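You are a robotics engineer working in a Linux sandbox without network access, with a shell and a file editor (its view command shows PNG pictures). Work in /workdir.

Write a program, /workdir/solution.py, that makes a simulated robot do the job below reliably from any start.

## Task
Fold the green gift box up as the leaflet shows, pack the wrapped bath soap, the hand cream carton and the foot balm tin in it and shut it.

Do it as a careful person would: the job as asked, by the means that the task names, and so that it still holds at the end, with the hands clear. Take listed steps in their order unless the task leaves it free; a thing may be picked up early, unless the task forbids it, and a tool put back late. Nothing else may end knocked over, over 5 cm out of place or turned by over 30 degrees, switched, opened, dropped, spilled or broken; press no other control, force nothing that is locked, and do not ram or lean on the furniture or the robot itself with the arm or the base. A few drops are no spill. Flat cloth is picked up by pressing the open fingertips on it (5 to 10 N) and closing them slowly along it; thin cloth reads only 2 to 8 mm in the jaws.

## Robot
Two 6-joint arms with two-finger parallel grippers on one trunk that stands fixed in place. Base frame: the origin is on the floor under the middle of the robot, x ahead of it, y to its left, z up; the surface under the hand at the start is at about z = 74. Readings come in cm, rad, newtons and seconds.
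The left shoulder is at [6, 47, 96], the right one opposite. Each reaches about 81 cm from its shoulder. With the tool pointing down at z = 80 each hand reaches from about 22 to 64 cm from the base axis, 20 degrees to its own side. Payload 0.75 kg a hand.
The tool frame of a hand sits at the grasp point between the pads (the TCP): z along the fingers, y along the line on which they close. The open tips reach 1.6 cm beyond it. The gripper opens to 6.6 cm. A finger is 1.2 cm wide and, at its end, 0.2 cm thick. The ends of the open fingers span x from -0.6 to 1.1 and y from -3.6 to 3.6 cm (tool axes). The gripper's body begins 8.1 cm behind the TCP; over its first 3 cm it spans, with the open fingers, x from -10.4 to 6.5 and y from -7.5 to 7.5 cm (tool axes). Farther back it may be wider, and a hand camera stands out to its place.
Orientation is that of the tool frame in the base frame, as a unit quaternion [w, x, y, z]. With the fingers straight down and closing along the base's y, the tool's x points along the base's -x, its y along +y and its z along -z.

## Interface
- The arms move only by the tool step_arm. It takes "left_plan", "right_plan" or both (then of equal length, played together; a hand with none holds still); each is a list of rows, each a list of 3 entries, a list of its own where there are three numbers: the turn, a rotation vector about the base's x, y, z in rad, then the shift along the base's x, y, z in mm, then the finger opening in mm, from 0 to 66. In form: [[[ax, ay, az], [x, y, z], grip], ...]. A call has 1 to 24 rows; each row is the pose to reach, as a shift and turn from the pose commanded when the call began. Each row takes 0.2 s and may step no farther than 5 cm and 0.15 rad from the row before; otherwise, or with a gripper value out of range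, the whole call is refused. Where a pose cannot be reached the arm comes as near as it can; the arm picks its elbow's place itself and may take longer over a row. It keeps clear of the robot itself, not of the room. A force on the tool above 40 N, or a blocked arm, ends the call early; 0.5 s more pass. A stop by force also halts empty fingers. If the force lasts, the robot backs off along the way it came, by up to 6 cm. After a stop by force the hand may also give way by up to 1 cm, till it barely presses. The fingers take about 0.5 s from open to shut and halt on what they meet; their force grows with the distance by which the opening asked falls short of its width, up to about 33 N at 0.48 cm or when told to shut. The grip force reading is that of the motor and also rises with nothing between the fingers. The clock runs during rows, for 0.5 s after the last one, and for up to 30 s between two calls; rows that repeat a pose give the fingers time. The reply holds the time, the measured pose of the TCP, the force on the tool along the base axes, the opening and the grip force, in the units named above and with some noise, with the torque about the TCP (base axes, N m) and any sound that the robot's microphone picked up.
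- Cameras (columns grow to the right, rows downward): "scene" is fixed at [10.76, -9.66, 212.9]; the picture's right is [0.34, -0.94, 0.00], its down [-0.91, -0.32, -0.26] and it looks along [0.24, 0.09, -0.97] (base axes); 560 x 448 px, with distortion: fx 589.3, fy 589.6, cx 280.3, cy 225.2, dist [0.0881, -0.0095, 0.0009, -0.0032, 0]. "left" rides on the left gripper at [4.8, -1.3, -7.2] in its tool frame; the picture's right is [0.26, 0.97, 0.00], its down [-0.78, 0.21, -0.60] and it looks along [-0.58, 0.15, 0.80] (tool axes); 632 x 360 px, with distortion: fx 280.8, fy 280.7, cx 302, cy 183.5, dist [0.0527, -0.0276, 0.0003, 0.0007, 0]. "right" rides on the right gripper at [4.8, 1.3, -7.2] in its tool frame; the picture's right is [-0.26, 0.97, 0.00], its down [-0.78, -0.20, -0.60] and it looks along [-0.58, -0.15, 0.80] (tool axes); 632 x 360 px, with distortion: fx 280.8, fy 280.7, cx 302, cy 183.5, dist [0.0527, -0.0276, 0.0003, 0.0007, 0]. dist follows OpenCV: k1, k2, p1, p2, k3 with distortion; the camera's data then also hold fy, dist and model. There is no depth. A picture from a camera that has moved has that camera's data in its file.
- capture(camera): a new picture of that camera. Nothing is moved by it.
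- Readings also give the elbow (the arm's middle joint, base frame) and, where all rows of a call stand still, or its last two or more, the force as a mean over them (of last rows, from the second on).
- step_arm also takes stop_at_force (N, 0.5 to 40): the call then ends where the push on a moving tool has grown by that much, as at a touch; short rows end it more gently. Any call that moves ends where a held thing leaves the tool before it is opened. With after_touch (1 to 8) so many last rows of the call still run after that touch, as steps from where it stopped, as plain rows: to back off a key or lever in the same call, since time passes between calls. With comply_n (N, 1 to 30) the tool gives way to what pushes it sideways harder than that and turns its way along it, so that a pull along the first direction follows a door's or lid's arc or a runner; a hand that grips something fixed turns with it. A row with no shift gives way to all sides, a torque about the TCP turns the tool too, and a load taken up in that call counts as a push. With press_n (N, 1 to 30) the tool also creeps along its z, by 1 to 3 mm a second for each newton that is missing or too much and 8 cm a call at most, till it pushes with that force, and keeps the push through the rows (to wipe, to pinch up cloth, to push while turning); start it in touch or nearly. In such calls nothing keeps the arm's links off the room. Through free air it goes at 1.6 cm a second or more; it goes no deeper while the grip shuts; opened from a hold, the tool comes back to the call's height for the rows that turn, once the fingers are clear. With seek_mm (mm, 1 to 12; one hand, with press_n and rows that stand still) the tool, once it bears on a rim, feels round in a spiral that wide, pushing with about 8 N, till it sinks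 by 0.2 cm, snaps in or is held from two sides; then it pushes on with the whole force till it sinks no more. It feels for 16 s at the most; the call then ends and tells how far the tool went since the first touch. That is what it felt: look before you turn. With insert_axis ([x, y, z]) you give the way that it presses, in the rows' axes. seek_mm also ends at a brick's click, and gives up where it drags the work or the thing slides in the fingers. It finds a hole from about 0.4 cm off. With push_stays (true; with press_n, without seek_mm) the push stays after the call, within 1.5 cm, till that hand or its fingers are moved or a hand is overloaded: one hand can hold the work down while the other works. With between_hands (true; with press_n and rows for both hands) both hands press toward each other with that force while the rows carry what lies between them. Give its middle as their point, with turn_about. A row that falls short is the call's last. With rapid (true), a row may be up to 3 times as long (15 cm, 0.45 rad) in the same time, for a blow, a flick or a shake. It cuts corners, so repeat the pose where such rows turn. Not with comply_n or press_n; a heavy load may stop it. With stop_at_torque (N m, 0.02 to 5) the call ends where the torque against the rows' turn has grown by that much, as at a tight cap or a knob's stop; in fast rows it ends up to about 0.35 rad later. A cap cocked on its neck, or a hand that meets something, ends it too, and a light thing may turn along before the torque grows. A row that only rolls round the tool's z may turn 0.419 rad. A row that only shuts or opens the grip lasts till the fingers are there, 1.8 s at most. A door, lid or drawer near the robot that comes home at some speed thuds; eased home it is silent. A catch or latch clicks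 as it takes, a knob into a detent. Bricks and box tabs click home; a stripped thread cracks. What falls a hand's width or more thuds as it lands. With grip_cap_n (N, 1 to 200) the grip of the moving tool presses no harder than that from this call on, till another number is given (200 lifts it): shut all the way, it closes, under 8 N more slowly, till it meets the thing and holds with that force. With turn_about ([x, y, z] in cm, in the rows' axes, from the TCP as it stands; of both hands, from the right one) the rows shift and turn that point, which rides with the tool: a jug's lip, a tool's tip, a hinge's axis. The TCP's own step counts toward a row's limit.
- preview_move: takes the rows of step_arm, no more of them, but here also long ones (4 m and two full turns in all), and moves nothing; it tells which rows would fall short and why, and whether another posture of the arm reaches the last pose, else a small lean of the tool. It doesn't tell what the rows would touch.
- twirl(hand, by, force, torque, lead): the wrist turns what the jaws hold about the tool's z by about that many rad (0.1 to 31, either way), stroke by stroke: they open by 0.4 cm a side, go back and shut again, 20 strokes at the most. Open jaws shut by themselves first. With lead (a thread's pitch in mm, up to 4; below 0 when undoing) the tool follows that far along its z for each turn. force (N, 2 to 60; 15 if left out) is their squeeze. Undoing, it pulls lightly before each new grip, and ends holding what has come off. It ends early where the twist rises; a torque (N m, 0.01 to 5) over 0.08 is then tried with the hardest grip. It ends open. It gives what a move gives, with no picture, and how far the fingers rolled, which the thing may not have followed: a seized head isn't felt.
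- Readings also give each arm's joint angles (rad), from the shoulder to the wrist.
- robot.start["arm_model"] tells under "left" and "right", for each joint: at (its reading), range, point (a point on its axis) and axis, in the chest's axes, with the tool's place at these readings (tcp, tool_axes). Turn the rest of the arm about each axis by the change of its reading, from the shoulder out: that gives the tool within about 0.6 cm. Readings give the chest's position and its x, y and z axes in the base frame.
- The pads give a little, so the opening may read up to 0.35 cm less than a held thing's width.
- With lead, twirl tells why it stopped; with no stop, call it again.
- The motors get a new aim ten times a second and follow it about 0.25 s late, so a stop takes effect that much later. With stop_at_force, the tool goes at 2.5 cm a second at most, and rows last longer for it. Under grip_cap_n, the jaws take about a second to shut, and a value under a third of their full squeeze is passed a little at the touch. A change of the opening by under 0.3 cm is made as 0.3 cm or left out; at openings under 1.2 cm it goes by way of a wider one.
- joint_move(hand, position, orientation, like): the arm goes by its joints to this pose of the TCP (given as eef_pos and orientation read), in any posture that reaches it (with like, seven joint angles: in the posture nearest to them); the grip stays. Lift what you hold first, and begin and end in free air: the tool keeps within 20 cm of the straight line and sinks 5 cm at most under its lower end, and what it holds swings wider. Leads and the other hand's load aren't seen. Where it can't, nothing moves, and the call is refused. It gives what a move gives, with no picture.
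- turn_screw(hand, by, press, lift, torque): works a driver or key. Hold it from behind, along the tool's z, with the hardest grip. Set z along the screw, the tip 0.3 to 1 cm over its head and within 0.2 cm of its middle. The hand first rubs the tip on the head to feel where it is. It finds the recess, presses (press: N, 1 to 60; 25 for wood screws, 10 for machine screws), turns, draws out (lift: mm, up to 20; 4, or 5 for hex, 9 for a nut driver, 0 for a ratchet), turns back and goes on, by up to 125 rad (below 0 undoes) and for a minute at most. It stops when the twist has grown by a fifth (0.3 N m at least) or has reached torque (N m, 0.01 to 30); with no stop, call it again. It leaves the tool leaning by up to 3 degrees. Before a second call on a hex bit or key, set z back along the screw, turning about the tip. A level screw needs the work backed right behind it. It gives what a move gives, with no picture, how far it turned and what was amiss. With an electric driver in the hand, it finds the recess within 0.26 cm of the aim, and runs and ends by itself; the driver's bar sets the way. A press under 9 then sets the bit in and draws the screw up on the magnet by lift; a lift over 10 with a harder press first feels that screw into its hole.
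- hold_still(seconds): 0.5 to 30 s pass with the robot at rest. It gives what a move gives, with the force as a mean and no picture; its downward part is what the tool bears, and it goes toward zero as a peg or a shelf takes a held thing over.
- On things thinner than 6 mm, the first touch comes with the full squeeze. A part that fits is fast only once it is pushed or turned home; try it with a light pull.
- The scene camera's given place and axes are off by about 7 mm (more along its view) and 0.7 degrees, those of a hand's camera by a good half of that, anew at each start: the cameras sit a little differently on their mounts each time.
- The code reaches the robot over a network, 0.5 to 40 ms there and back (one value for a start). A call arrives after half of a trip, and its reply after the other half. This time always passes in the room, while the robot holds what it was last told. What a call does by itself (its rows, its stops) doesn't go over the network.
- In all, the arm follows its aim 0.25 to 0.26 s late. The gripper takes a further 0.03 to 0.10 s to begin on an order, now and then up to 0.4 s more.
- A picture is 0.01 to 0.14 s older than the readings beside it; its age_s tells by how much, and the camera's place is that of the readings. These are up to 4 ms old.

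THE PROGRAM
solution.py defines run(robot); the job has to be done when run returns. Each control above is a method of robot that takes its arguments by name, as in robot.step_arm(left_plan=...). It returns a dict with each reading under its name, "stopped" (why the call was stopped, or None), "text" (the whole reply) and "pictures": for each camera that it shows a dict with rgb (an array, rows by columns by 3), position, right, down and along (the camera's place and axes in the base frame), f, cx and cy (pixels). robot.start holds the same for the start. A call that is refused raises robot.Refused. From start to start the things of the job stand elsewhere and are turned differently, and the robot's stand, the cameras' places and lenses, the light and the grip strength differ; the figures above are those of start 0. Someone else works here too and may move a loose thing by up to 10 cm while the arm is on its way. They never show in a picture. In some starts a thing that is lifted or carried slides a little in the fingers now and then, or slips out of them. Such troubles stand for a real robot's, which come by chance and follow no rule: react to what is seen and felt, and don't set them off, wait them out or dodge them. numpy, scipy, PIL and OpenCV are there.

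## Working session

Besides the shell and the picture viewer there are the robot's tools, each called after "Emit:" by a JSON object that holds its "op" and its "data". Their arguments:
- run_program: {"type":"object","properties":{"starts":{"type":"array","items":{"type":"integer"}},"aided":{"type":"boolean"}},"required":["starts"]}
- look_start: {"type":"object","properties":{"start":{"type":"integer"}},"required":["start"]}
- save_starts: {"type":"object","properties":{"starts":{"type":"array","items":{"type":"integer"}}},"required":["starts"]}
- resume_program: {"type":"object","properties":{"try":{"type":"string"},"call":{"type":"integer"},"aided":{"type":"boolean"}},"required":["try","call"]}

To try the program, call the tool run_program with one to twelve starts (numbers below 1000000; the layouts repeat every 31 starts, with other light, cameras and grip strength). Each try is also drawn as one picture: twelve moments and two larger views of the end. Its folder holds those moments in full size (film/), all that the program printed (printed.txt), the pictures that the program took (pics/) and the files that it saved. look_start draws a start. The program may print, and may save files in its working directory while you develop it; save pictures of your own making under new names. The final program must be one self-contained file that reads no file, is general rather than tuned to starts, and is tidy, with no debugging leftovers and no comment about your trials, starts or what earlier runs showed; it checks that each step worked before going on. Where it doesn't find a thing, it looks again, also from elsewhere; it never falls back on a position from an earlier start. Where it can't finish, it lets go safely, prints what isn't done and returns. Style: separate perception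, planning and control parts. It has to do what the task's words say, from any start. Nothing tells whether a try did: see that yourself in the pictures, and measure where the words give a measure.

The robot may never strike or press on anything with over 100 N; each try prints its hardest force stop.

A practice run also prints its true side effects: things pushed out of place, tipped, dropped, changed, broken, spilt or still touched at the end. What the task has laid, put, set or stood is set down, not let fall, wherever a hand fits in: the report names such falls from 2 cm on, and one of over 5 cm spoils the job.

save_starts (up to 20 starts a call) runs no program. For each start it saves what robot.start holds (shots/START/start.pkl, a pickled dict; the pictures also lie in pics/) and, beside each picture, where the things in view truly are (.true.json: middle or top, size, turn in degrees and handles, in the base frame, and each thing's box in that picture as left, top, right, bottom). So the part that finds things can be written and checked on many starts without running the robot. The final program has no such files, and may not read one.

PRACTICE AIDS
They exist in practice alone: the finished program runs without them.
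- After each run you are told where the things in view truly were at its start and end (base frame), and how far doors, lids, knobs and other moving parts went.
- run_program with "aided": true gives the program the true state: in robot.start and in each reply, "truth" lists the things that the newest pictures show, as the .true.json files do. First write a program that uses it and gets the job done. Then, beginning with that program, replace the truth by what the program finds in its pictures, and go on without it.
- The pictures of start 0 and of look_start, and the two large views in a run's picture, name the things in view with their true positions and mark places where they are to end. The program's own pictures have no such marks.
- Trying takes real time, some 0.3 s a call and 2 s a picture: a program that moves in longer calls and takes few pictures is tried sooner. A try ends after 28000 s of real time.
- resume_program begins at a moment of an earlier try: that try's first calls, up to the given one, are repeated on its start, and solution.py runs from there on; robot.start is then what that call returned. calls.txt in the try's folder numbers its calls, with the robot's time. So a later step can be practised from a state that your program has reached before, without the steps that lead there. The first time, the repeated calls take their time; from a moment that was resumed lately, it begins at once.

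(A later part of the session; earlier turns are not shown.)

```bash
cd /workdir; ls; ls src; wc -l src/*; cat solution.py; cat dev/build.py; cat dev/wrap.py
```

```text
dev
pics
runs
shots
solution.py
src
src_109
src_121
src_124
start0
tmp
a_head.py
b_model.py
c_see.py
d_plan.py
e_control.py
f_skills.py
g_job.py
    94 src/a_head.py
   275 src/b_model.py
   457 src/c_see.py
   536 src/d_plan.py
   196 src/e_control.py
   303 src/f_skills.py
   442 src/g_job.py
  2303 total
import sys; sys.path.insert(0,'/workdir/dev')
from wrap import *
def run(robot): main(robot,resume=(124,2,371),stop=4,quiet=True)
import glob,types,sys
def source(): return ''.join(open(f).read() for f in sorted(glob.glob('/workdir/src/?_*.py'))).rstrip()+'\n'
def load():
    open('/workdir/dev/prog.py','w').write(source())
if __name__=='__main__': load()
"""dev wrapper: logging, truth comparison, checkpoints"""
import sys,pickle,glob,time,traceback,re; sys.path.insert(0,'/workdir/dev')
import numpy as np, prog, model
from prog import *
np.set_printoptions(precision=1,suppress=True,linewidth=220)
def ab(k): return ''.join(w[0] for w in k.split())
NAMES={'soap':'wrapped bath soap','carton':'hand cream carton','tin':'foot balm tin'}
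class Spy:
    def __init__(s,robot): s.r=robot; s.start=robot.start; s.Refused=robot.Refused; s.n=0; s.truth={}; s.note(robot.start); s.pics=[]; s.job=None; s.verbose=False; s.last=robot.start
    def note(s,r):
        for t in r.get('truth',[]) or []: s.truth[t['name'].replace('green gift box ','')]=dict(t,n=s.n)
    def __getattr__(s,tool):
        def f(**kw):
            r=getattr(s.r,tool)(**kw); s.n+=1; s.note(r)
            if tool!='capture': s.last=r
            ex=[l for l in r['text'].split('\n') if not l.startswith(('t:','left_','right_','chest','left joints','right joints','stops so')) and l.strip()]
            ex=[e for e in ex if 'held thing left' not in e]
            if ex and tool!='capture': print(f'    !{s.n}',[e[:110] for e in ex])
            if tool=='capture':
                c=kw['camera']; J=s.job
                p=dict(r['pictures'][c]); s.pics.append(dict(n=s.n,cam=c,pic=p,truth=dict(s.truth),tag='',state=pickle.dumps((J.eyes,J.room,J.hands.arms))))
            return r
        return f
    def tbox(s):
        if 'green gift box' not in s.truth: return None
        b=model.true_box(s.truth); return Box(*b.c[:2],np.degrees(b.a),{k:v for k,v in b.ang.items() if k!='floor'})
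    def angles(s): return ' '.join(f"{ab(k)}={t['now']:.0f}" for k,t in sorted(s.truth.items()) if 'now' in t and abs(t['now'])>1.5)
class Dev(Job):
    def look(self,*hands,hinges=None,drift=0.8):
        S=self.hands.robot; t0=time.process_time()
        try: return super().look(*hands,hinges=hinges,drift=drift)
        finally:
            T=S.tbox(); b=self.box; who=sys._getframe(1).f_code.co_name
            for e in S.pics[-1-len(hands):]: e['tag']=who; e['box']=b; e['hinges']=hinges; e['drift']=drift
            o=f'  #{S.n} {who} {"".join(h[0] for h in hands)} {b.pose}'
            if T: o+=f' e{b.pose-T.pose} '+' '.join(f'{ab(k)}={b.angles[k]:.0f}/{T.angles[k]:.0f}' for k in hinges or {})
            else: o+=' '+' '.join(f'{ab(k)}={b.angles[k]:.0f}' for k in hinges or {})
            for h in hands:
                a=self.hands[h]; p,R=forward(h,a.q+a.offsets); p2,R2=a.pose(); o+=f' trim{p2-p}{np.degrees(norm(to_rotvec(R2@R.T))):.1f}'
            print(o+f' w{prog.WRONG[-1]:.3f}')
    def spot_goods(self,views,names,near=None):
        m=super().spot_goods(views,names,near); S=self.hands.robot; o=''
        for n in names:
            if n in m: o+=f' {n}:-'; continue
            g=self.room.goods[n]; t=S.truth.get(NAMES[n]); o+=f' {n}{g.pose}'
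            if t: d=g.pose-np.r_[t['centre'][:2],t['yaw']]; d[2]=wrap(d[2],180)*(n!='tin'); o+=f"e{d} z{t['centre'][2]} t{t['tilt']}"
        if names: print(f'  #{S.n} goods'+o)
        return m
    def move_box(self,plan,poses):
        print('  move',type(plan).__name__,plan.style,poses[0],'->',poses[-1]); return super().move_box(plan,poses)
    def choose(self,plans,beside=None):
        p=super().choose(plans,beside)
        if sys._getframe(1).f_code.co_name not in('<listcomp>','make_ready'): print('  plan',type(p).__name__,p.style,round(float(self.room.rate(p)),1),round(float(apart(p.balls(),beside.balls()).min()),1) if beside else '')
        return p
    def bend_once(self,plan,peak,level):
        H=self.hands; f0=H.follow; S=H.robot; out=[]
        def follow(plans,**kw):
            try: f0(plans,**kw)
            finally:
                if sys._getframe(2).f_code.co_name=='bend_once':
                    a=H[plan.hand]; t=a.at(fingertip(-plan.sign,a.gap))
                    out.append('%d(%.1f %.1f g%d/%d)'%(norm(np.array(S.last[plan.hand+'_wrist_force'])),(plan.crease-t)@plan.out,t[2]-74,a.gap,a.squeeze))
        H.follow=follow
        try: return super().bend_once(plan,peak,level)
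        finally: H.follow=f0; print('  stroke',round(peak),*out[1:-1])
    def tuck_flap(self,tuck,push):
        H=self.hands; f0=H.follow; S=H.robot; out=[]
        def follow(plans,**kw):
            f0(plans,**kw); fr=sys._getframe(1); n=[fr.f_code.co_name,fr.f_back.f_code.co_name]
            if 'tuck_flap' in n and 'settle' not in n and 'back wall' in S.truth:
                H.capture('scene'); S.pics[-1]['tag']='tuck'; out.append('%d/%d'%(S.truth['back wall']['now']+S.truth['lid']['now']-90,S.truth['lid flap']['now']))
        H.follow=follow; print('  tuck from',self.box.angles['lid'])
        try: super().tuck_flap(tuck,push)
        finally: H.follow=f0; print('  tuck',*out)
    def check_shut(self,least):
        try: super().check_shut(least)
        finally: print('  check',self.box.pose,'%.0f %.0f'%(self.box.angles['back wall'],self.box.angles['lid']),np.round(prog.WRONG[-2:],3).tolist(),self.hands.robot.angles())
    def peek(self,tag,cam='scene'):
        S=self.hands.robot; self.hands.capture(cam); S.pics[-1]['tag']=tag; T=S.tbox(); o=f'    #{S.n} {tag} '+S.angles()
        if T:
            o+=f' {T.pose}'
            for h in HANDS:
                a=self.hands[h]
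                if not self.parked(h): o+=f" {h[0]}{T.to_local(a.at(TIPS))} g{a.gap:.0f}/{a.squeeze:.0f} F{np.array(S.last[h+'_wrist_force']).round().astype(int)}"
        print(o)
ERR=[]
_bear=Hands.take_bearings
def bear(s,hand):
    a=s[hand]; e=a.pose()[0]-a.goal.p; ERR.append(e)
    if norm(e)>1.2: print('    bearings',hand,e)
    _bear(s,hand)
Hands.take_bearings=bear
prog.WRONG=[0]
_tb=prog.track_box
def tb(*a):
    r=_tb(*a); prog.WRONG.append(r[1]); return r
prog.track_box=tb
def main(robot,resume=None,stop=None,cls=Dev,hook=None,quiet=False):
    S=Spy(robot); marks={}; first=0
    if resume:
        d=sorted(glob.glob(f'/workdir/runs/{resume[0]:03d}_*'))
        d=[x for x in d if len(resume)<3 or x.endswith(f'start{resume[2]}')][0]
        marks=pickle.load(open(d+'/marks.pkl','rb')); first=resume[1]
        if first>20:
            e=[e for e in pickle.load(open(d+'/log2.pkl','rb')) if e['n']==first][0]; S.n=first; first=max(k for k,v in marks.items() if v[0]<=S.n)
            st=pickle.loads(e['state']); st[1].box=e.get('box',st[1].box); blob=pickle.dumps((*st,e['truth'],pickle.loads(marks[first][1])[4]))
        else: S.n,blob=marks[first]
        marks={k:v for k,v in marks.items() if k<=first}
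        job=cls.__new__(cls); job.hands=Hands.__new__(Hands); job.hands.robot=S; job.hands.clicks=2*(first>8)
        job.eyes,job.room,job.hands.arms,truth,extra=pickle.loads(blob); job.__dict__.update(extra); S.truth={**truth,**S.truth}
    else: job=cls(S)
    S.job=job; t0=time.time()
    for k,v in dict(loose={},packed=set()).items(): job.__dict__.setdefault(k,v)
    job.room.__dict__.setdefault('cramped',[])
    import builtins; P=builtins.print; logf=open('log.txt','w')
    if quiet: builtins.print=lambda *a,**k:P(*a,**{**k,'file':logf,'flush':True})
    try:
        if hook: return hook(job)
        for i,(words,step) in enumerate(list(job.steps(robot.start.get('pictures')))):
            if i<first: continue
            marks[i]=(S.n,pickle.dumps((job.eyes,job.room,job.hands.arms,S.truth,{k:v for k,v in job.__dict__.items() if k not in('eyes','room','hands')})))
            if stop is not None and i>=stop: break
            print(f'== {i} #{S.n} {words} [{time.time()-t0:.0f}s] {S.angles()}')
            job.persist(step)
            if i==1: print('  offsets',*[np.degrees(job.room.offsets[h]) for h in HANDS],'leaflet',job.room.leaflet.pose,'box e',job.box.pose-S.tbox().pose if S.tbox() else '')
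        else: print('DONE',end=' ')
    except Exception as e:
        print('FAILED',repr(e)); 
        if not isinstance(e,Trouble): print(traceback.format_exc()[-1500:])
    finally:
        if ERR: print('travel err',np.percentile(norm(np.array(ERR)),[50,90,100]),np.mean(ERR,0))
        print(f'#{S.n} [{time.time()-t0:.0f}s]',S.angles()); pickle.dump(marks,open('marks.pkl','wb'))
        for e in S.pics: e['pic']['rgb']=cv2.imencode('.png',np.asarray(e['pic']['rgb']))[1]
        pickle.dump(S.pics,open('log2.pkl','wb'))
        if quiet:
            builtins.print=P; logf.close(); L=open('log.txt').read().split('\n'); step=''
            for l in L:
                if l.startswith('=='): step=l.split()[1]
                if l.startswith(('Trying','FAILED')): print(step,l[:110])
            print(L[-2])
class Trace(Dev):
    """prints state after each go() made from the named functions"""
    who=('bend_once',); cam=None
    def install(self):
        H=self.hands; f0=H.follow; S=H.robot; me=self
        def follow(plans,**kw):
            f0(plans,**kw)
            fr=sys._getframe(1); names=[]
            while fr and len(names)<4: names.append((fr.f_code.co_name,fr.f_lineno)); fr=fr.f_back
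            hit=[n for n in names[:2] if n[0] in me.who]
            if hit and 'settle' not in [n[0] for n in names] and 'travel' not in [n[0] for n in names]:
                h=list(plans)[0]; a=H[h]; H.capture(me.cam or h); S.pics[-1]['tag']=f'{hit[0][0]}:{hit[0][1]}'
                b=me.box; np.set_printoptions(precision=2)
                print(f"      #{S.n} L{hit[0][1]} {h[0]} +{b.to_local(a.at(fingertip(1,a.gap)))} -{b.to_local(a.at(fingertip(-1,a.gap)))} g{a.gap:.0f}/{a.goal.gap:.0f}/{a.squeeze:.0f} F{np.array(S.last[h+'_wrist_force']).round().astype(int)} T{S.tbox().pose} "+' '.join(f"{ab(k)}={S.truth[k]['now']:.0f}" for k in me.show)); np.set_printoptions(precision=1)
        H.follow=follow
```

```bash
cd /workdir; cat src/g_job.py
```

```text
# ---------------------------------------------------------------- the job

Crease = namedtuple('Crease', 'least aim peak limit')
CREASES = {'side': Crease(82, 85, 140, 145), 'wing': Crease(87, 90, 156, 168), 'flap': Crease(64, 73, 130, 150)}
EARS = ('right back ear', 'left back ear', 'right front ear', 'left front ear')
EAR_LEAST = (87, 87, 83, 83)
FRONT_HINGES = {'front wall': (0, 100), 'wall top': (0, 110), 'inner wall': (0, 115)}
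LID_HINGES = {'back wall': (0, 100), 'lid': (-5, 100)}
LATCHED = {'front wall': 90, 'wall top': 86, 'inner wall': 94, 'left side': 89, 'right side': 89,
           'left front ear': 90, 'right front ear': 90}
SHUT = {'back wall': 89, 'lid': 92, 'lid flap': 87, 'left lid wing': 90, 'right lid wing': 90}
SPRUNG = {'back wall': 50, 'lid': 47, 'lid flap': 76}
TABS = 2
FAR_RIGHT = np.array([58., -32., TABLE])
WALL_TOP = (0, -8.35, 5.6)
FRONT_WORK = [(Front,), (Seat,), (Pin, 'left', (0, 3, CARD))]
RAISING_WORK = [(LidLift,), (LidPush,), (Pin, 'right', (0, 0, CARD))]
SHUTTING_WORK = [(LidPush,), (Tuck,)]


def ear_work(name):
    return [(Ear, name), (Pin, 'left', (0, 8, CARD)) if 'front' in name else (Pin, 'right', (0, -8, CARD))]


class Job(Worker):
    """The steps of the job.  Each starts from what it finds, so it can be tried again."""

    def survey(self, pictures):
        """Find the leaflet, the table and the blank, roughly."""
        room = self.room
        for again in (False, True):
            room.leaflet = None
            views = [self.view(camera, None if again else pictures[camera]) for camera in ('scene', *HANDS)]
            room.leaflet = find_leaflet(views) or Leaflet(300, 0, 0)
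            for view in views:
                view.hide(room.leaflet)
            found = search_box(views, Box(40, 10), range(-180, 180, 5))
            room.box, wrong = track_box(views[:1], found, {}, 2)
            room.table = Tabletop(views[0])
            if wrong < 0.1:
                return
            self.park(*HANDS)
        raise Trouble('the flat box is nowhere to be seen')

    def calibrate(self):
        """Measure the arms' and cameras' errors against the flat blank, and note where all things are."""
        room, shots = self.room, []
        self.look(drift=2)
        for hand in HANDS:
            self.park(OTHER[hand])
            for way in lookouts(room, hand, self.box.at(0, 2 - 6 * MIRROR[hand])):
                self.travel(hand, way, hold=2)
                picture = self.hands.capture(hand)
                shots.append((hand, self.hands[hand].q, picture))
        self.travel('right', lookouts(room, 'right', FAR_RIGHT)[0])
        beyond = ('right', self.hands['right'].q, self.hands.capture('right'))
        self.park('right')
        if self.look(drift=2) > 1.2:
            raise Setback('the box has been moved')
        picture = self.hands.capture('scene')
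        room.box, room.offsets = self.eyes.calibrate(shots, self.view('scene', picture), self.box, room.leaflet)
        for hand in HANDS:
            self.hands[hand].correct(room.offsets[hand], np.zeros(6))
        views = [self.eyes.scene_view(picture)]
        views += [self.eyes.hand_view(hand, picture, q + room.offsets[hand], 66) for hand, q, picture in (*shots, beyond)]
        room.leaflet = find_leaflet(views[:1] + views[1::3]) or room.leaflet
        for view in views:
            view.hide(room.leaflet)
        views.append(self.view('right'))
        room.table = Tabletop(*views)
        self.seek_goods(self.spot_goods(views[:1] + views[:0:-1], GOOD_SIZES))

    def bend(self, name, later):
        """Work a panel's crease till the panel stays up by itself."""
        crease, plan, hardest = CREASES[name.split()[-1]], None, 0
        peak, hinges = crease.peak, {name: (-3, 125), **{ear: (-27, 7) for ear in EARS if PANELS[ear].parent == name}}
        for stroke in itertools.count():
            if self.box.angles[name] >= crease.least - max(hardest - 1, 0):
                return
            if stroke == 14:
                raise Trouble(f'the {name} does not stay up')
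            if plan is None or self.room.rate(plan) < 0.3:
                self.make_ready([[(Bend, name)], *later])
                plan = self.choose(Bend.options(self.box, name))
                self.park(OTHER[plan.hand])
                plan = self.approach(plan, lambda plan: plan.keys[0], hinges)
            reached = self.bend_once(plan, peak, (-2.5, -2, -3.2)[stroke % 3])
            self.look(plan.hand, hinges=hinges, drift=1.5)
            plan = plan.again(self.box)
            hardest += reached >= crease.limit
            if reached >= peak:
                peak = min(peak + 1.3 * max(crease.aim - self.box.angles[name], 0), crease.limit)

    def bend_once(self, plan, peak, level):
        """One stroke on a crease, towards `peak` if the panel stands high enough; returns the angle aimed at."""
        hands, hand, arm = self.hands, plan.hand, self.hands[plan.hand]
        rest, width, tilt = max(self.box.angles[plan.name], 0), plan.width, plan.TILT
        first = level if rest < 10 else -1.
        edge = width * cos(rest) + CARD / 2 * sin(rest)
        spot = plan.crease - min(6.1 - edge, 0.8 * width) * plan.out
        hands.go(hand, plan.way(spot + 6 * UP, first, 66), hold=0)
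        aim = spot
        for _ in range(3):
            tip = hands.touch(hand, plan.way(aim, first, 66), grip_cap_n=15)
            astray = (tip - spot) @ plan.out
            if astray > -0.25:
                break
            aim = aim - astray * plan.out
        if abs(tip[2] - spot[2]) > 0.9:
            raise Setback(f'the finger did not come down beside the {plan.name}')
        gap = 10 * ((plan.crease - tip) @ plan.out + edge)
        hands.go(hand, plan.way(tip, first, 66, -22 * UP),
                 *[plan.way(tip, first, g, opening=max(g, gap)) for g in (*np.arange(62, gap - 8, -4.), gap - 9)],
                 hold=3, force_rate=8)

        tip, back = arm.at(fingertip(-plan.sign, arm.gap)), arm.gap / 10 + 0.08 - edge
        height, ways = width * sin(rest), []
        for angle in np.linspace(first, tilt, 14)[1:]:
            slope = np.degrees(np.arcsin(np.clip((height + back * sin(angle)) / width, -1, sin(max(62, rest)))))
            gap = 10 * (back * cos(angle) + width * cos(slope) + CARD / 2 * sin(slope))
            ways.append(plan.way(tip, angle, gap - np.interp(slope, [25, 45, 62], [12, 8, 0]),
                                 np.interp(angle, [10, 35], [-22, -16]) * UP, gap))
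        aimed = tilt + slope
        if slope > 52:
            aimed = min(peak, tilt + 90 + 30 * (back > 0.62 * width))
            reach = back * cos(tilt) + width * cos(aimed - tilt)
            if aimed > tilt + 90:
                reach = back * sin(180 - aimed) / sin(180 - aimed + tilt)
            last = 10 * (reach + CARD / 2)
            ways += [plan.way(tip, tilt, g) for g in (*np.arange(gap - 3.5, last + 3, -3.5), last)]
        hands.go(hand, *ways, hold=8, grip_cap_n=15 if rest < 46 else 25)

        gaps, tip = np.linspace(min(arm.gap + 4, 65), 66, 8), arm.at(fingertip(-plan.sign, arm.gap))
        angles = np.interp(range(9), [1, 4, 8], [tilt, tilt - 8, 5])
        hands.go(hand, *[plan.way(tip, angle, g, -10 * UP, ahead)
                         for angle, g, ahead in zip(angles, [arm.goal.gap, *gaps], [*gaps, 66])],
                 Way(force=ZERO), plan.way(tip + UP, 5, 66), plan.way(tip + 8 * UP, 0, 66), force_rate=7)
        return aimed

    def fold_ear(self, name, later, least):
        hinges, peak = {name: (-30, 125)}, Ear.PEAK
        for _ in range(4):
            if self.box.angles[name] >= least:
                return
            self.make_ready([ear_work(name), *later])
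            plan = self.choose(Ear.options(self.box, name))
            self.unpin(plan.hand)
            flat = self.box.angles['front wall' if 'back' in name else 'back wall'] < 15
            self.pin(plan, [(0, -y * plan.corner[1], CARD) for y in (11.5, 4, 1)] if flat else [WALL_TOP])
            plan = self.approach(plan.again(self.box),
                                 lambda plan: plan.way(self.box.angles[name], 30).shifted(6 * UP),
                                 {name: (max(self.box.angles[name] - 25, -30), self.box.angles[name] + 25)})
            rest = self.box.angles[name]
            side = PANELS[name].parent
            splay = (self.box.on(side, PANELS[name].crease + 2 * PANELS[side].outward)
                     - self.box.folded({side: 90}).on(side, PANELS[name].crease + 2 * PANELS[side].outward))
            self.pinch(plan.hand, plan.way(rest, 30).shifted(splay * FLAT))
            self.hands.go(plan.hand, *[plan.way(angle, 0) for angle in (*np.arange(rest, peak, 6.3), peak)], hold=10)
            self.hands.go(plan.hand, *[plan.way(angle, 0) for angle in np.linspace(peak, 90, 12)],
                          Way(gap=30), plan.way(90, 50).shifted(6 * UP))
            self.look(plan.hand, hinges={**hinges, side: (self.box.angles[side], self.box.angles[side] + 1)})
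            peak = Ear.PEAK + 5
        raise Trouble(f'the {name} does not stay in')

    def fold_front(self, later):
        if self.hands.clicks < TABS:
            self.latch_front(self.bring_front_over(later))
        self.room.box, self.loose = self.box.folded(LATCHED), {}
        self.look('right')

    def bring_front_over(self, later):
        """Leaves the right hand pinching the front wall and the inner wall; returns its plan."""
        self.make_ready([FRONT_WORK, *later])
        plan = self.choose(Front.options(self.box))
        self.unpin('right')
        self.pin(plan, [(0, y, CARD) for y in (2, 3.5, 5, 11.5)])
        for _ in range(5):
            plan = self.approach(plan.again(self.box), lambda plan: plan.keys[0], FRONT_HINGES)
            if sum(self.box.angles[name] for name in FRONT_HINGES) > 42:
                self.roll_front(plan)
                return plan
            self.crease_front(plan)
        raise Trouble('the front wall does not come up')

    def crease_front(self, plan):
        """Lift the inner wall by its edge, take it, and bend the three creases by it."""
        hands, arm = self.hands, self.hands['right']
        hands.go('right', plan.way(-22, 4, 20, 66), hold=0)
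        low = hands.touch('right', plan.way(-20.6, 0, 20, 66))[2] - TABLE
        hands.go('right', plan.way(-19.55, low, 20, 66, (8, 2)), speed=0.4, force_rate=2)
        ways = []
        for angle in (*np.arange(2, 26, 2.5), *range(27, 59, 3)):
            y, z = -14.3 - 5.3 * cos(angle), 5.3 * sin(angle)
            ways.append(plan.way(y, z + low, 20, 66, 9 * unit([-8.65 - y, 0.7 * z])))
        hands.go('right', *ways, hold=5)
        hands.go('right', Way(force=ZERO), plan.way(-21, 3 + low, 20, 66), plan.way(-21.5, 1.5 + low, 42, 45),
                 plan.way(-20.5, 0.2 + low, 42, 45))
        hands.settle('right')
        hands.go('right', plan.way(-18.6, 0.25 + low, 42, 45), plan.way(-17.1, 3 + low, 42, 45, (2, -4)), speed=0.6)
        hands.go('right', *[plan.way(-17.1, 3.2 + low, 42, gap, opening=gap + 2) for gap in (36, 27, 18, 9, 0)],
                 hold=3, grip_cap_n=200)

        def holding(wall, bent, *push):
            spot = self.box.to_local(self.box.folded({'front wall': wall, 'wall top': bent / 2, 'inner wall': bent / 2})
                                     .on('inner wall', (0, -18.23, 0)))
            return plan.way(spot[1], spot[2] + low, np.clip(90 - wall - bent, -20, 42), 0, push)

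        if arm.gap > 1.2:
            keys = [(15, 30, 2, -3), (8, 60, 6, 2), (3, 90, 8, 3), (0, 100, 10, 3)]
            hands.go('right', *[holding(*key) for key in between(keys, 7)], hold=10)
            keys = [(0, 88, 0, 0), (25, 75, 2, -5), (55, 58, 4, -5), (55, 58, 4, -5), (25, 75, 0, 0)]
            hands.go('right', *[holding(*key) for key in between(keys, 7)])
        hands.go('right', Way(gap=40, force=ZERO), Way(arm.goal.p - 4 * arm.goal.R[:, 2]), plan.keys[0])

    def roll_front(self, plan):
        """Push the front wall up with one finger while the other brings the inner wall down, and pinch both."""
        hands, arm = self.hands, self.hands['right']
        hands.go('right', plan.rolling(-21.5, 7, 48, 20), plan.rolling(-20.5, 2.6, 56, 20),
                 plan.rolling(-18.5, 2.1, 56, 20), *[plan.rolling(-18.5, 2.1, 56, gap) for gap in (30, 40, 50)])
        hands.settle('right')
        keys = [(-18.5, 2.1, 56, 50, 0, 0), (-15.3, 3.2, 57, 59, 1, 0), (-11.2, 3.7, 57, 60, 1, 0),
                (-9.6, 3.6, 55, 58, 1, 1), (-9.1, 3.4, 43, 53, 0, 3), (-9, 3.3, 30, 46, 0, 4),
                (-9, 3.3, 10, 41, 0, 6), (-9, 3.2, -10, 30, 2, 4), (-8.9, 2.9, 0, 12, 2, 0)]
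        hands.go('right', *[plan.rolling(*key[:4], key[4:]) for key in between(keys, 6)], grip_cap_n=200)
        for tilt in (-12, 0):
            hands.go('right', plan.rolling(-8.85 + arm.gap / 20, 2.6, tilt, 0, (2, 0)), hold=3)
        if not 5 < arm.gap < 13 or arm.at(TIPS)[2] > TABLE + 4.3:
            raise Setback('the inner wall did not come down')

    def latch_front(self, plan):
        """Press on the wall top and stroke the pinched walls downward till the tabs click."""
        hands = self.hands
        self.room.box = self.box.folded(LATCHED)
        self.unpin('left')
        seat = self.choose(Seat.options(self.box))
        hands.go('right', Way(force=-UP))
        high = hands['right'].goal
        for shift in (0, -0.4, 0.3):
            if hands.clicks >= TABS:
                break
            hands.go('right', Way(gap=0), hold=3, grip_cap_n=200)
            seat = self.approach(seat, lambda plan: plan.keys[0])
            tip = hands.touch('left', seat.way.shifted(shift * plan.back))
            hands.go('left', Way(tip, force=-25 * UP, point=seat.way.point), hold=2)
            for _ in range(2):
                if hands.clicks < TABS:
                    hands.go('right', Way(gap=0), hold=3, grip_cap_n=15)
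                    hands.go('right', Way(high.p - UP, force=-20 * UP), speed=0.3, force_rate=4, hold=2)
                    hands.go('right', Way(gap=16, force=ZERO), force_rate=10, hold=3)
                    hands.go('right', high._replace(gap=16))
            hands.lift_off('left', 3 * UP)
            hands.go('left', seat.keys[0], hold=0)
        hands.go('right', Way(gap=60, force=ZERO), hold=2, grip_cap_n=200)
        hands.lift_off('right', 9 * UP)
        if hands.clicks < TABS:
            raise Setback('the tabs did not click')

    def raise_lid(self, later):
        """Crease the back wall, so that it stands up with the lid."""
        hands, hinges = self.hands, {'back wall': (0, 95), 'lid': (0, 60)}
        for ear in EARS[:2]:
            self.fold_ear(ear, later, 85.5)
        for _ in range(3):
            self.make_ready([RAISING_WORK, *later])
            lift = self.choose(LidLift.options(self.box))
            self.unpin('left')
            self.pin(lift, [(0, 1, CARD), (0, -1, CARD), (0, -3, CARD)])
            lift = self.approach(lift.again(self.box), lambda plan: plan.way(plan.rest, 30).shifted(7 * UP), hinges)
            self.pinch('left', lift.way(lift.rest, 30), 11)
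            hands.go('left', *[lift.way(angle, 0, 7) for angle in np.linspace(lift.rest, lift.TOP, 14)], hold=10)
            hands.go('left', *[lift.way(angle, 0, pull) for angle, pull in np.linspace((lift.TOP, 7), (30, 0), 8)],
                     Way(gap=35))
            hands.go('left', Way(hands['left'].goal.p - 6 * hands['left'].goal.R[:, 2]), grip_cap_n=200)
            self.room.box = self.box.folded({'back wall': 30, 'lid': 3, 'lid flap': lift.flap - 4})
            self.approach(self.choose(LidPush.options(self.box)), lambda plan: plan.keys[0], hinges)
            if self.box.on('lid', (0, 30.28, 0))[2] > TABLE + 7:
                return self.unpin('right')
        raise Setback('the lid does not stay up')

    def pack(self, name):
        def targets():
            return [Good(name, *self.box.at(*PACKING[name])[:2], self.box.pose[2] + by) for by in (90, 270)]

        self.park('left')
        if self.packed:
            self.park('right')
            self.look(drift=2)
        self.spot_goods([self.view('scene')], [name, *self.packed])
        self.move_good(name, targets, into_box=True)
        self.packed.add(name)

    def repack(self):
        """Pack again what is seen outside the box or lying on another good."""
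        for _ in range(4):
            self.park(*HANDS)
            self.look(drift=2)
            missing = self.spot_goods([self.view('scene')], PACKING)
            seen = [self.room.goods[name] for name in PACKING if name not in missing]
            amiss = [good.name for i, good in enumerate(seen)
                     if np.abs(self.box.to_local(good.ring(0))).max() > 9.8
                     or any(earlier.gap_to(good) < -0.5 for earlier in seen[:i])]
            if not amiss:
                return
            self.packed.discard(amiss[0])
            self.pack(amiss[0])
        raise Trouble(f'the {amiss[0]} does not lie properly in the box')

    def shut(self):
        self.make_ready([SHUTTING_WORK])
        tuck = self.approach(self.choose(Tuck.options(self.box)), lambda plan: plan.keys[0], LID_HINGES)
        if self.box.angles['back wall'] + self.box.angles['lid'] < 160:
            self.tuck_flap(tuck, self.swing_lid(tuck))
            self.check_shut(80)
        self.press_lid(tuck)
        self.check_shut(84)
        self.park('right')

    def check_shut(self, least):
        """See that the lid stays down with no hand on it."""
        self.room.box = self.box.folded(SHUT)
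        self.park('left')
        self.travel('right', lookouts(self.room, 'right', self.box.at(0, -4))[1])
        views = [self.view(camera) for camera in ('scene', 'right')]
        fits = [track_box(views, self.box, {'lid': (60, 94)}, 0.8),
                track_box(views, self.box.folded(SPRUNG), LID_HINGES, 0.8)]
        self.room.box, wrong = min(fits, key=lambda fit: fit[1])
        if wrong > 0.1 or self.box.angles['back wall'] + self.box.angles['lid'] < SHUT['back wall'] + least:
            raise Setback('the lid has sprung open')

    def swing_lid(self, tuck):
        """While the right hand steadies the box, get the left one under the lid and bring it half way over."""
        hands = self.hands
        tip = hands.touch('right', tuck.way(-8.4, 5.6))
        hands.go('right', Way(tip, force=-15 * UP, point=TIPS))
        push = self.approach(self.choose(LidPush.options(self.box)), lambda plan: plan.keys[0], LID_HINGES)
        wall, lid = self.box.angles['back wall'], self.box.angles['lid']
        if self.box.on('lid', (0, 30.28, 0))[2] < TABLE + 5:
            raise Setback('the lid lies too low')
        if wall + lid > 55:
            hands.go('left', *[push.straddle(50).shifted(back * push.back + up * UP)
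                               for back, up in ((15, 2), (10, -1.2))], speed=2)
            hands.go('left', push.straddle(50).shifted(2.5 * push.back - 0.9 * UP), push.straddle(50, 2), speed=0.7)
        else:
            keys = [(wall, lid, 13, 2.6, 55), (50, max(lid, 10), 12, 0.2, 57), (70, max(lid, 12), 8, 0.2, 57),
                    (85, max(lid, 15), 5, 0.2, 57), (92, max(lid, 20), 4.3, 0.2, 52), (92, 50, 4.3, 0.2, 45)]
            start = push.way(*keys[0])
            hands.go('left', start.shifted(6.5 * push.back + 3.5 * UP), start, speed=2)
            hands.go('left', *[push.way(*key) for key in between(keys, 7)])
        hands.go('left', *[push.straddle(angle, 0, 3 * i) for i, angle in enumerate((50, 52, 54, 55))], hold=2)
        hands.go('right', Way(force=ZERO), tuck.way(-13, 7.5))
        lid = find_lid(self.view('right'), self.box.folded({'back wall': 90}))
        if lid is None or lid > 72:
            raise Setback('the flap does not hang where it can be tucked in')
        self.room.box = self.box.folded({'back wall': 90, 'lid': lid})
        self.look('right')
        return push.again(self.box)

    def tuck_flap(self, tuck, push):
        """Bend the flap in with the right hand and guide it into the box, while the left one presses the lid down."""
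        hands, tuck = self.hands, tuck.again(self.box)
        lid, flap = self.box.angles['lid'], self.box.angles['lid flap']
        hands.go('right', tuck.on_flap(lid, flap, 2.5), tuck.on_flap(lid, flap, 0.6))
        hands.settle('right')
        bent = min(172 - lid, 113)
        hands.go('right', *[tuck.on_flap(lid, angle, push=force)
                            for angle, force in between([(flap, 0), (bent, 3)], 10)])
        keys = between([(lid, 55, bent, 0, 9), (72, 127 - lid, 112, 2, 9), (73, 139 - lid, 110, 2, 16)], 9)
        hands.follow({'right': [tuck.on_flap(lid, flap, push=3) for lid, _, flap, _, _ in keys],
                      'left': [push.straddle(lid, forward, down) for _, lid, _, forward, down in keys]}, hold=4)
        hands.go('left', Way(hands['left'].pose()[0], force=-7 * UP))
        hands.go('right', Way(force=ZERO), tuck.way(-11.5, 7.5), speed=1)
        hands.go('left', push.straddle(143 - lid, 0, 14), speed=0.3, force_rate=3, hold=2)
        hands.lift_off('left', 9 * UP, 66)

    def press_lid(self, tuck):
        """Press the lid home near its front edge."""
        hands, tuck = self.hands, tuck.again(self.box)
        self.travel('right', tuck.way(-5.5, 11.5))
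        hands.go('right', tuck.way(-5.5, 5.7), tuck.way(-5.5, 5.7)._replace(force=-8 * UP), speed=0.8, hold=2)
        hands.lift_off('right', 9 * UP)

    def steps(self, pictures):
        """What is to be done, in words and as calls."""
        def side_order():
            sides = ['left side', 'right side']
            return sorted(sides, key=lambda side: -self.room.rate_work([(Bend, side)], self.box.pose[None])[0])

        lid_parts = ('right lid wing', 'left lid wing', 'lid flap')
        works = ([ear_work(name) for name in EARS] + [FRONT_WORK] + [[(Bend, name)] for name in lid_parts]
                 + [RAISING_WORK, SHUTTING_WORK])
        yield 'find the box', lambda: self.survey(pictures)
        yield 'measure the box and the goods', self.calibrate
        yield 'raise the first side', lambda: self.bend(side_order()[0], [[(Bend, side_order()[1])]])
        yield 'raise the second side', lambda: [self.bend(side, works) for side in side_order()]
        for i, name in enumerate(EARS):
            yield f'fold the {name} in', lambda name=name, i=i: self.fold_ear(name, works[i + 1:], EAR_LEAST[i])
        yield 'roll the front wall over the ears', lambda: self.fold_front(works[5:])
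        for i, name in enumerate(lid_parts):
            yield f'fold the {name}', lambda name=name, i=i: self.bend(name, works[6 + i:])
        yield 'raise the back wall and the lid', lambda: self.raise_lid(works[9:])
        for name in PACKING:
            yield f'pack the {name}', lambda name=name: self.pack(name)
        yield 'see that the goods are in the box', self.repack
        yield 'shut the lid', self.shut

    def persist(self, step):
        """Do a step, drawing back and looking anew after each setback."""
        self.loose, self.room.cramped = {}, []
        for tries in range(8):
            try:
                if tries:
                    self.recover()
                if tries and self.room.goods:
                    self.look(hinges=self.loose, drift=2)
                return step()
            except Setback as setback:
                if tries == 7:
                    raise
                print(f'Trying again: {setback}.')
                if isinstance(setback, Cramped):
                    self.room.cramped.append(self.box.pose)


def between(keys, count):
    """`count` steps from each row of numbers to the next."""
    return np.vstack([np.linspace(a, b, count + 1)[1:] for a, b in zip(keys, keys[1:])])


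def run(robot):
    job = Job(robot)
    steps = list(job.steps(robot.start['pictures']))
    for i, (_, step) in enumerate(steps):
        try:
            job.persist(step)
        except Trouble as trouble:
            print(f'Stopped: {trouble}. Not done: ' + '; '.join(words for words, _ in steps[i:]) + '.')
            try:
                job.recover()
            except Trouble as further:
                print(f'The hands could not be drawn back: {further}.')
            return
    print('The box is folded, packed and shut.')
```

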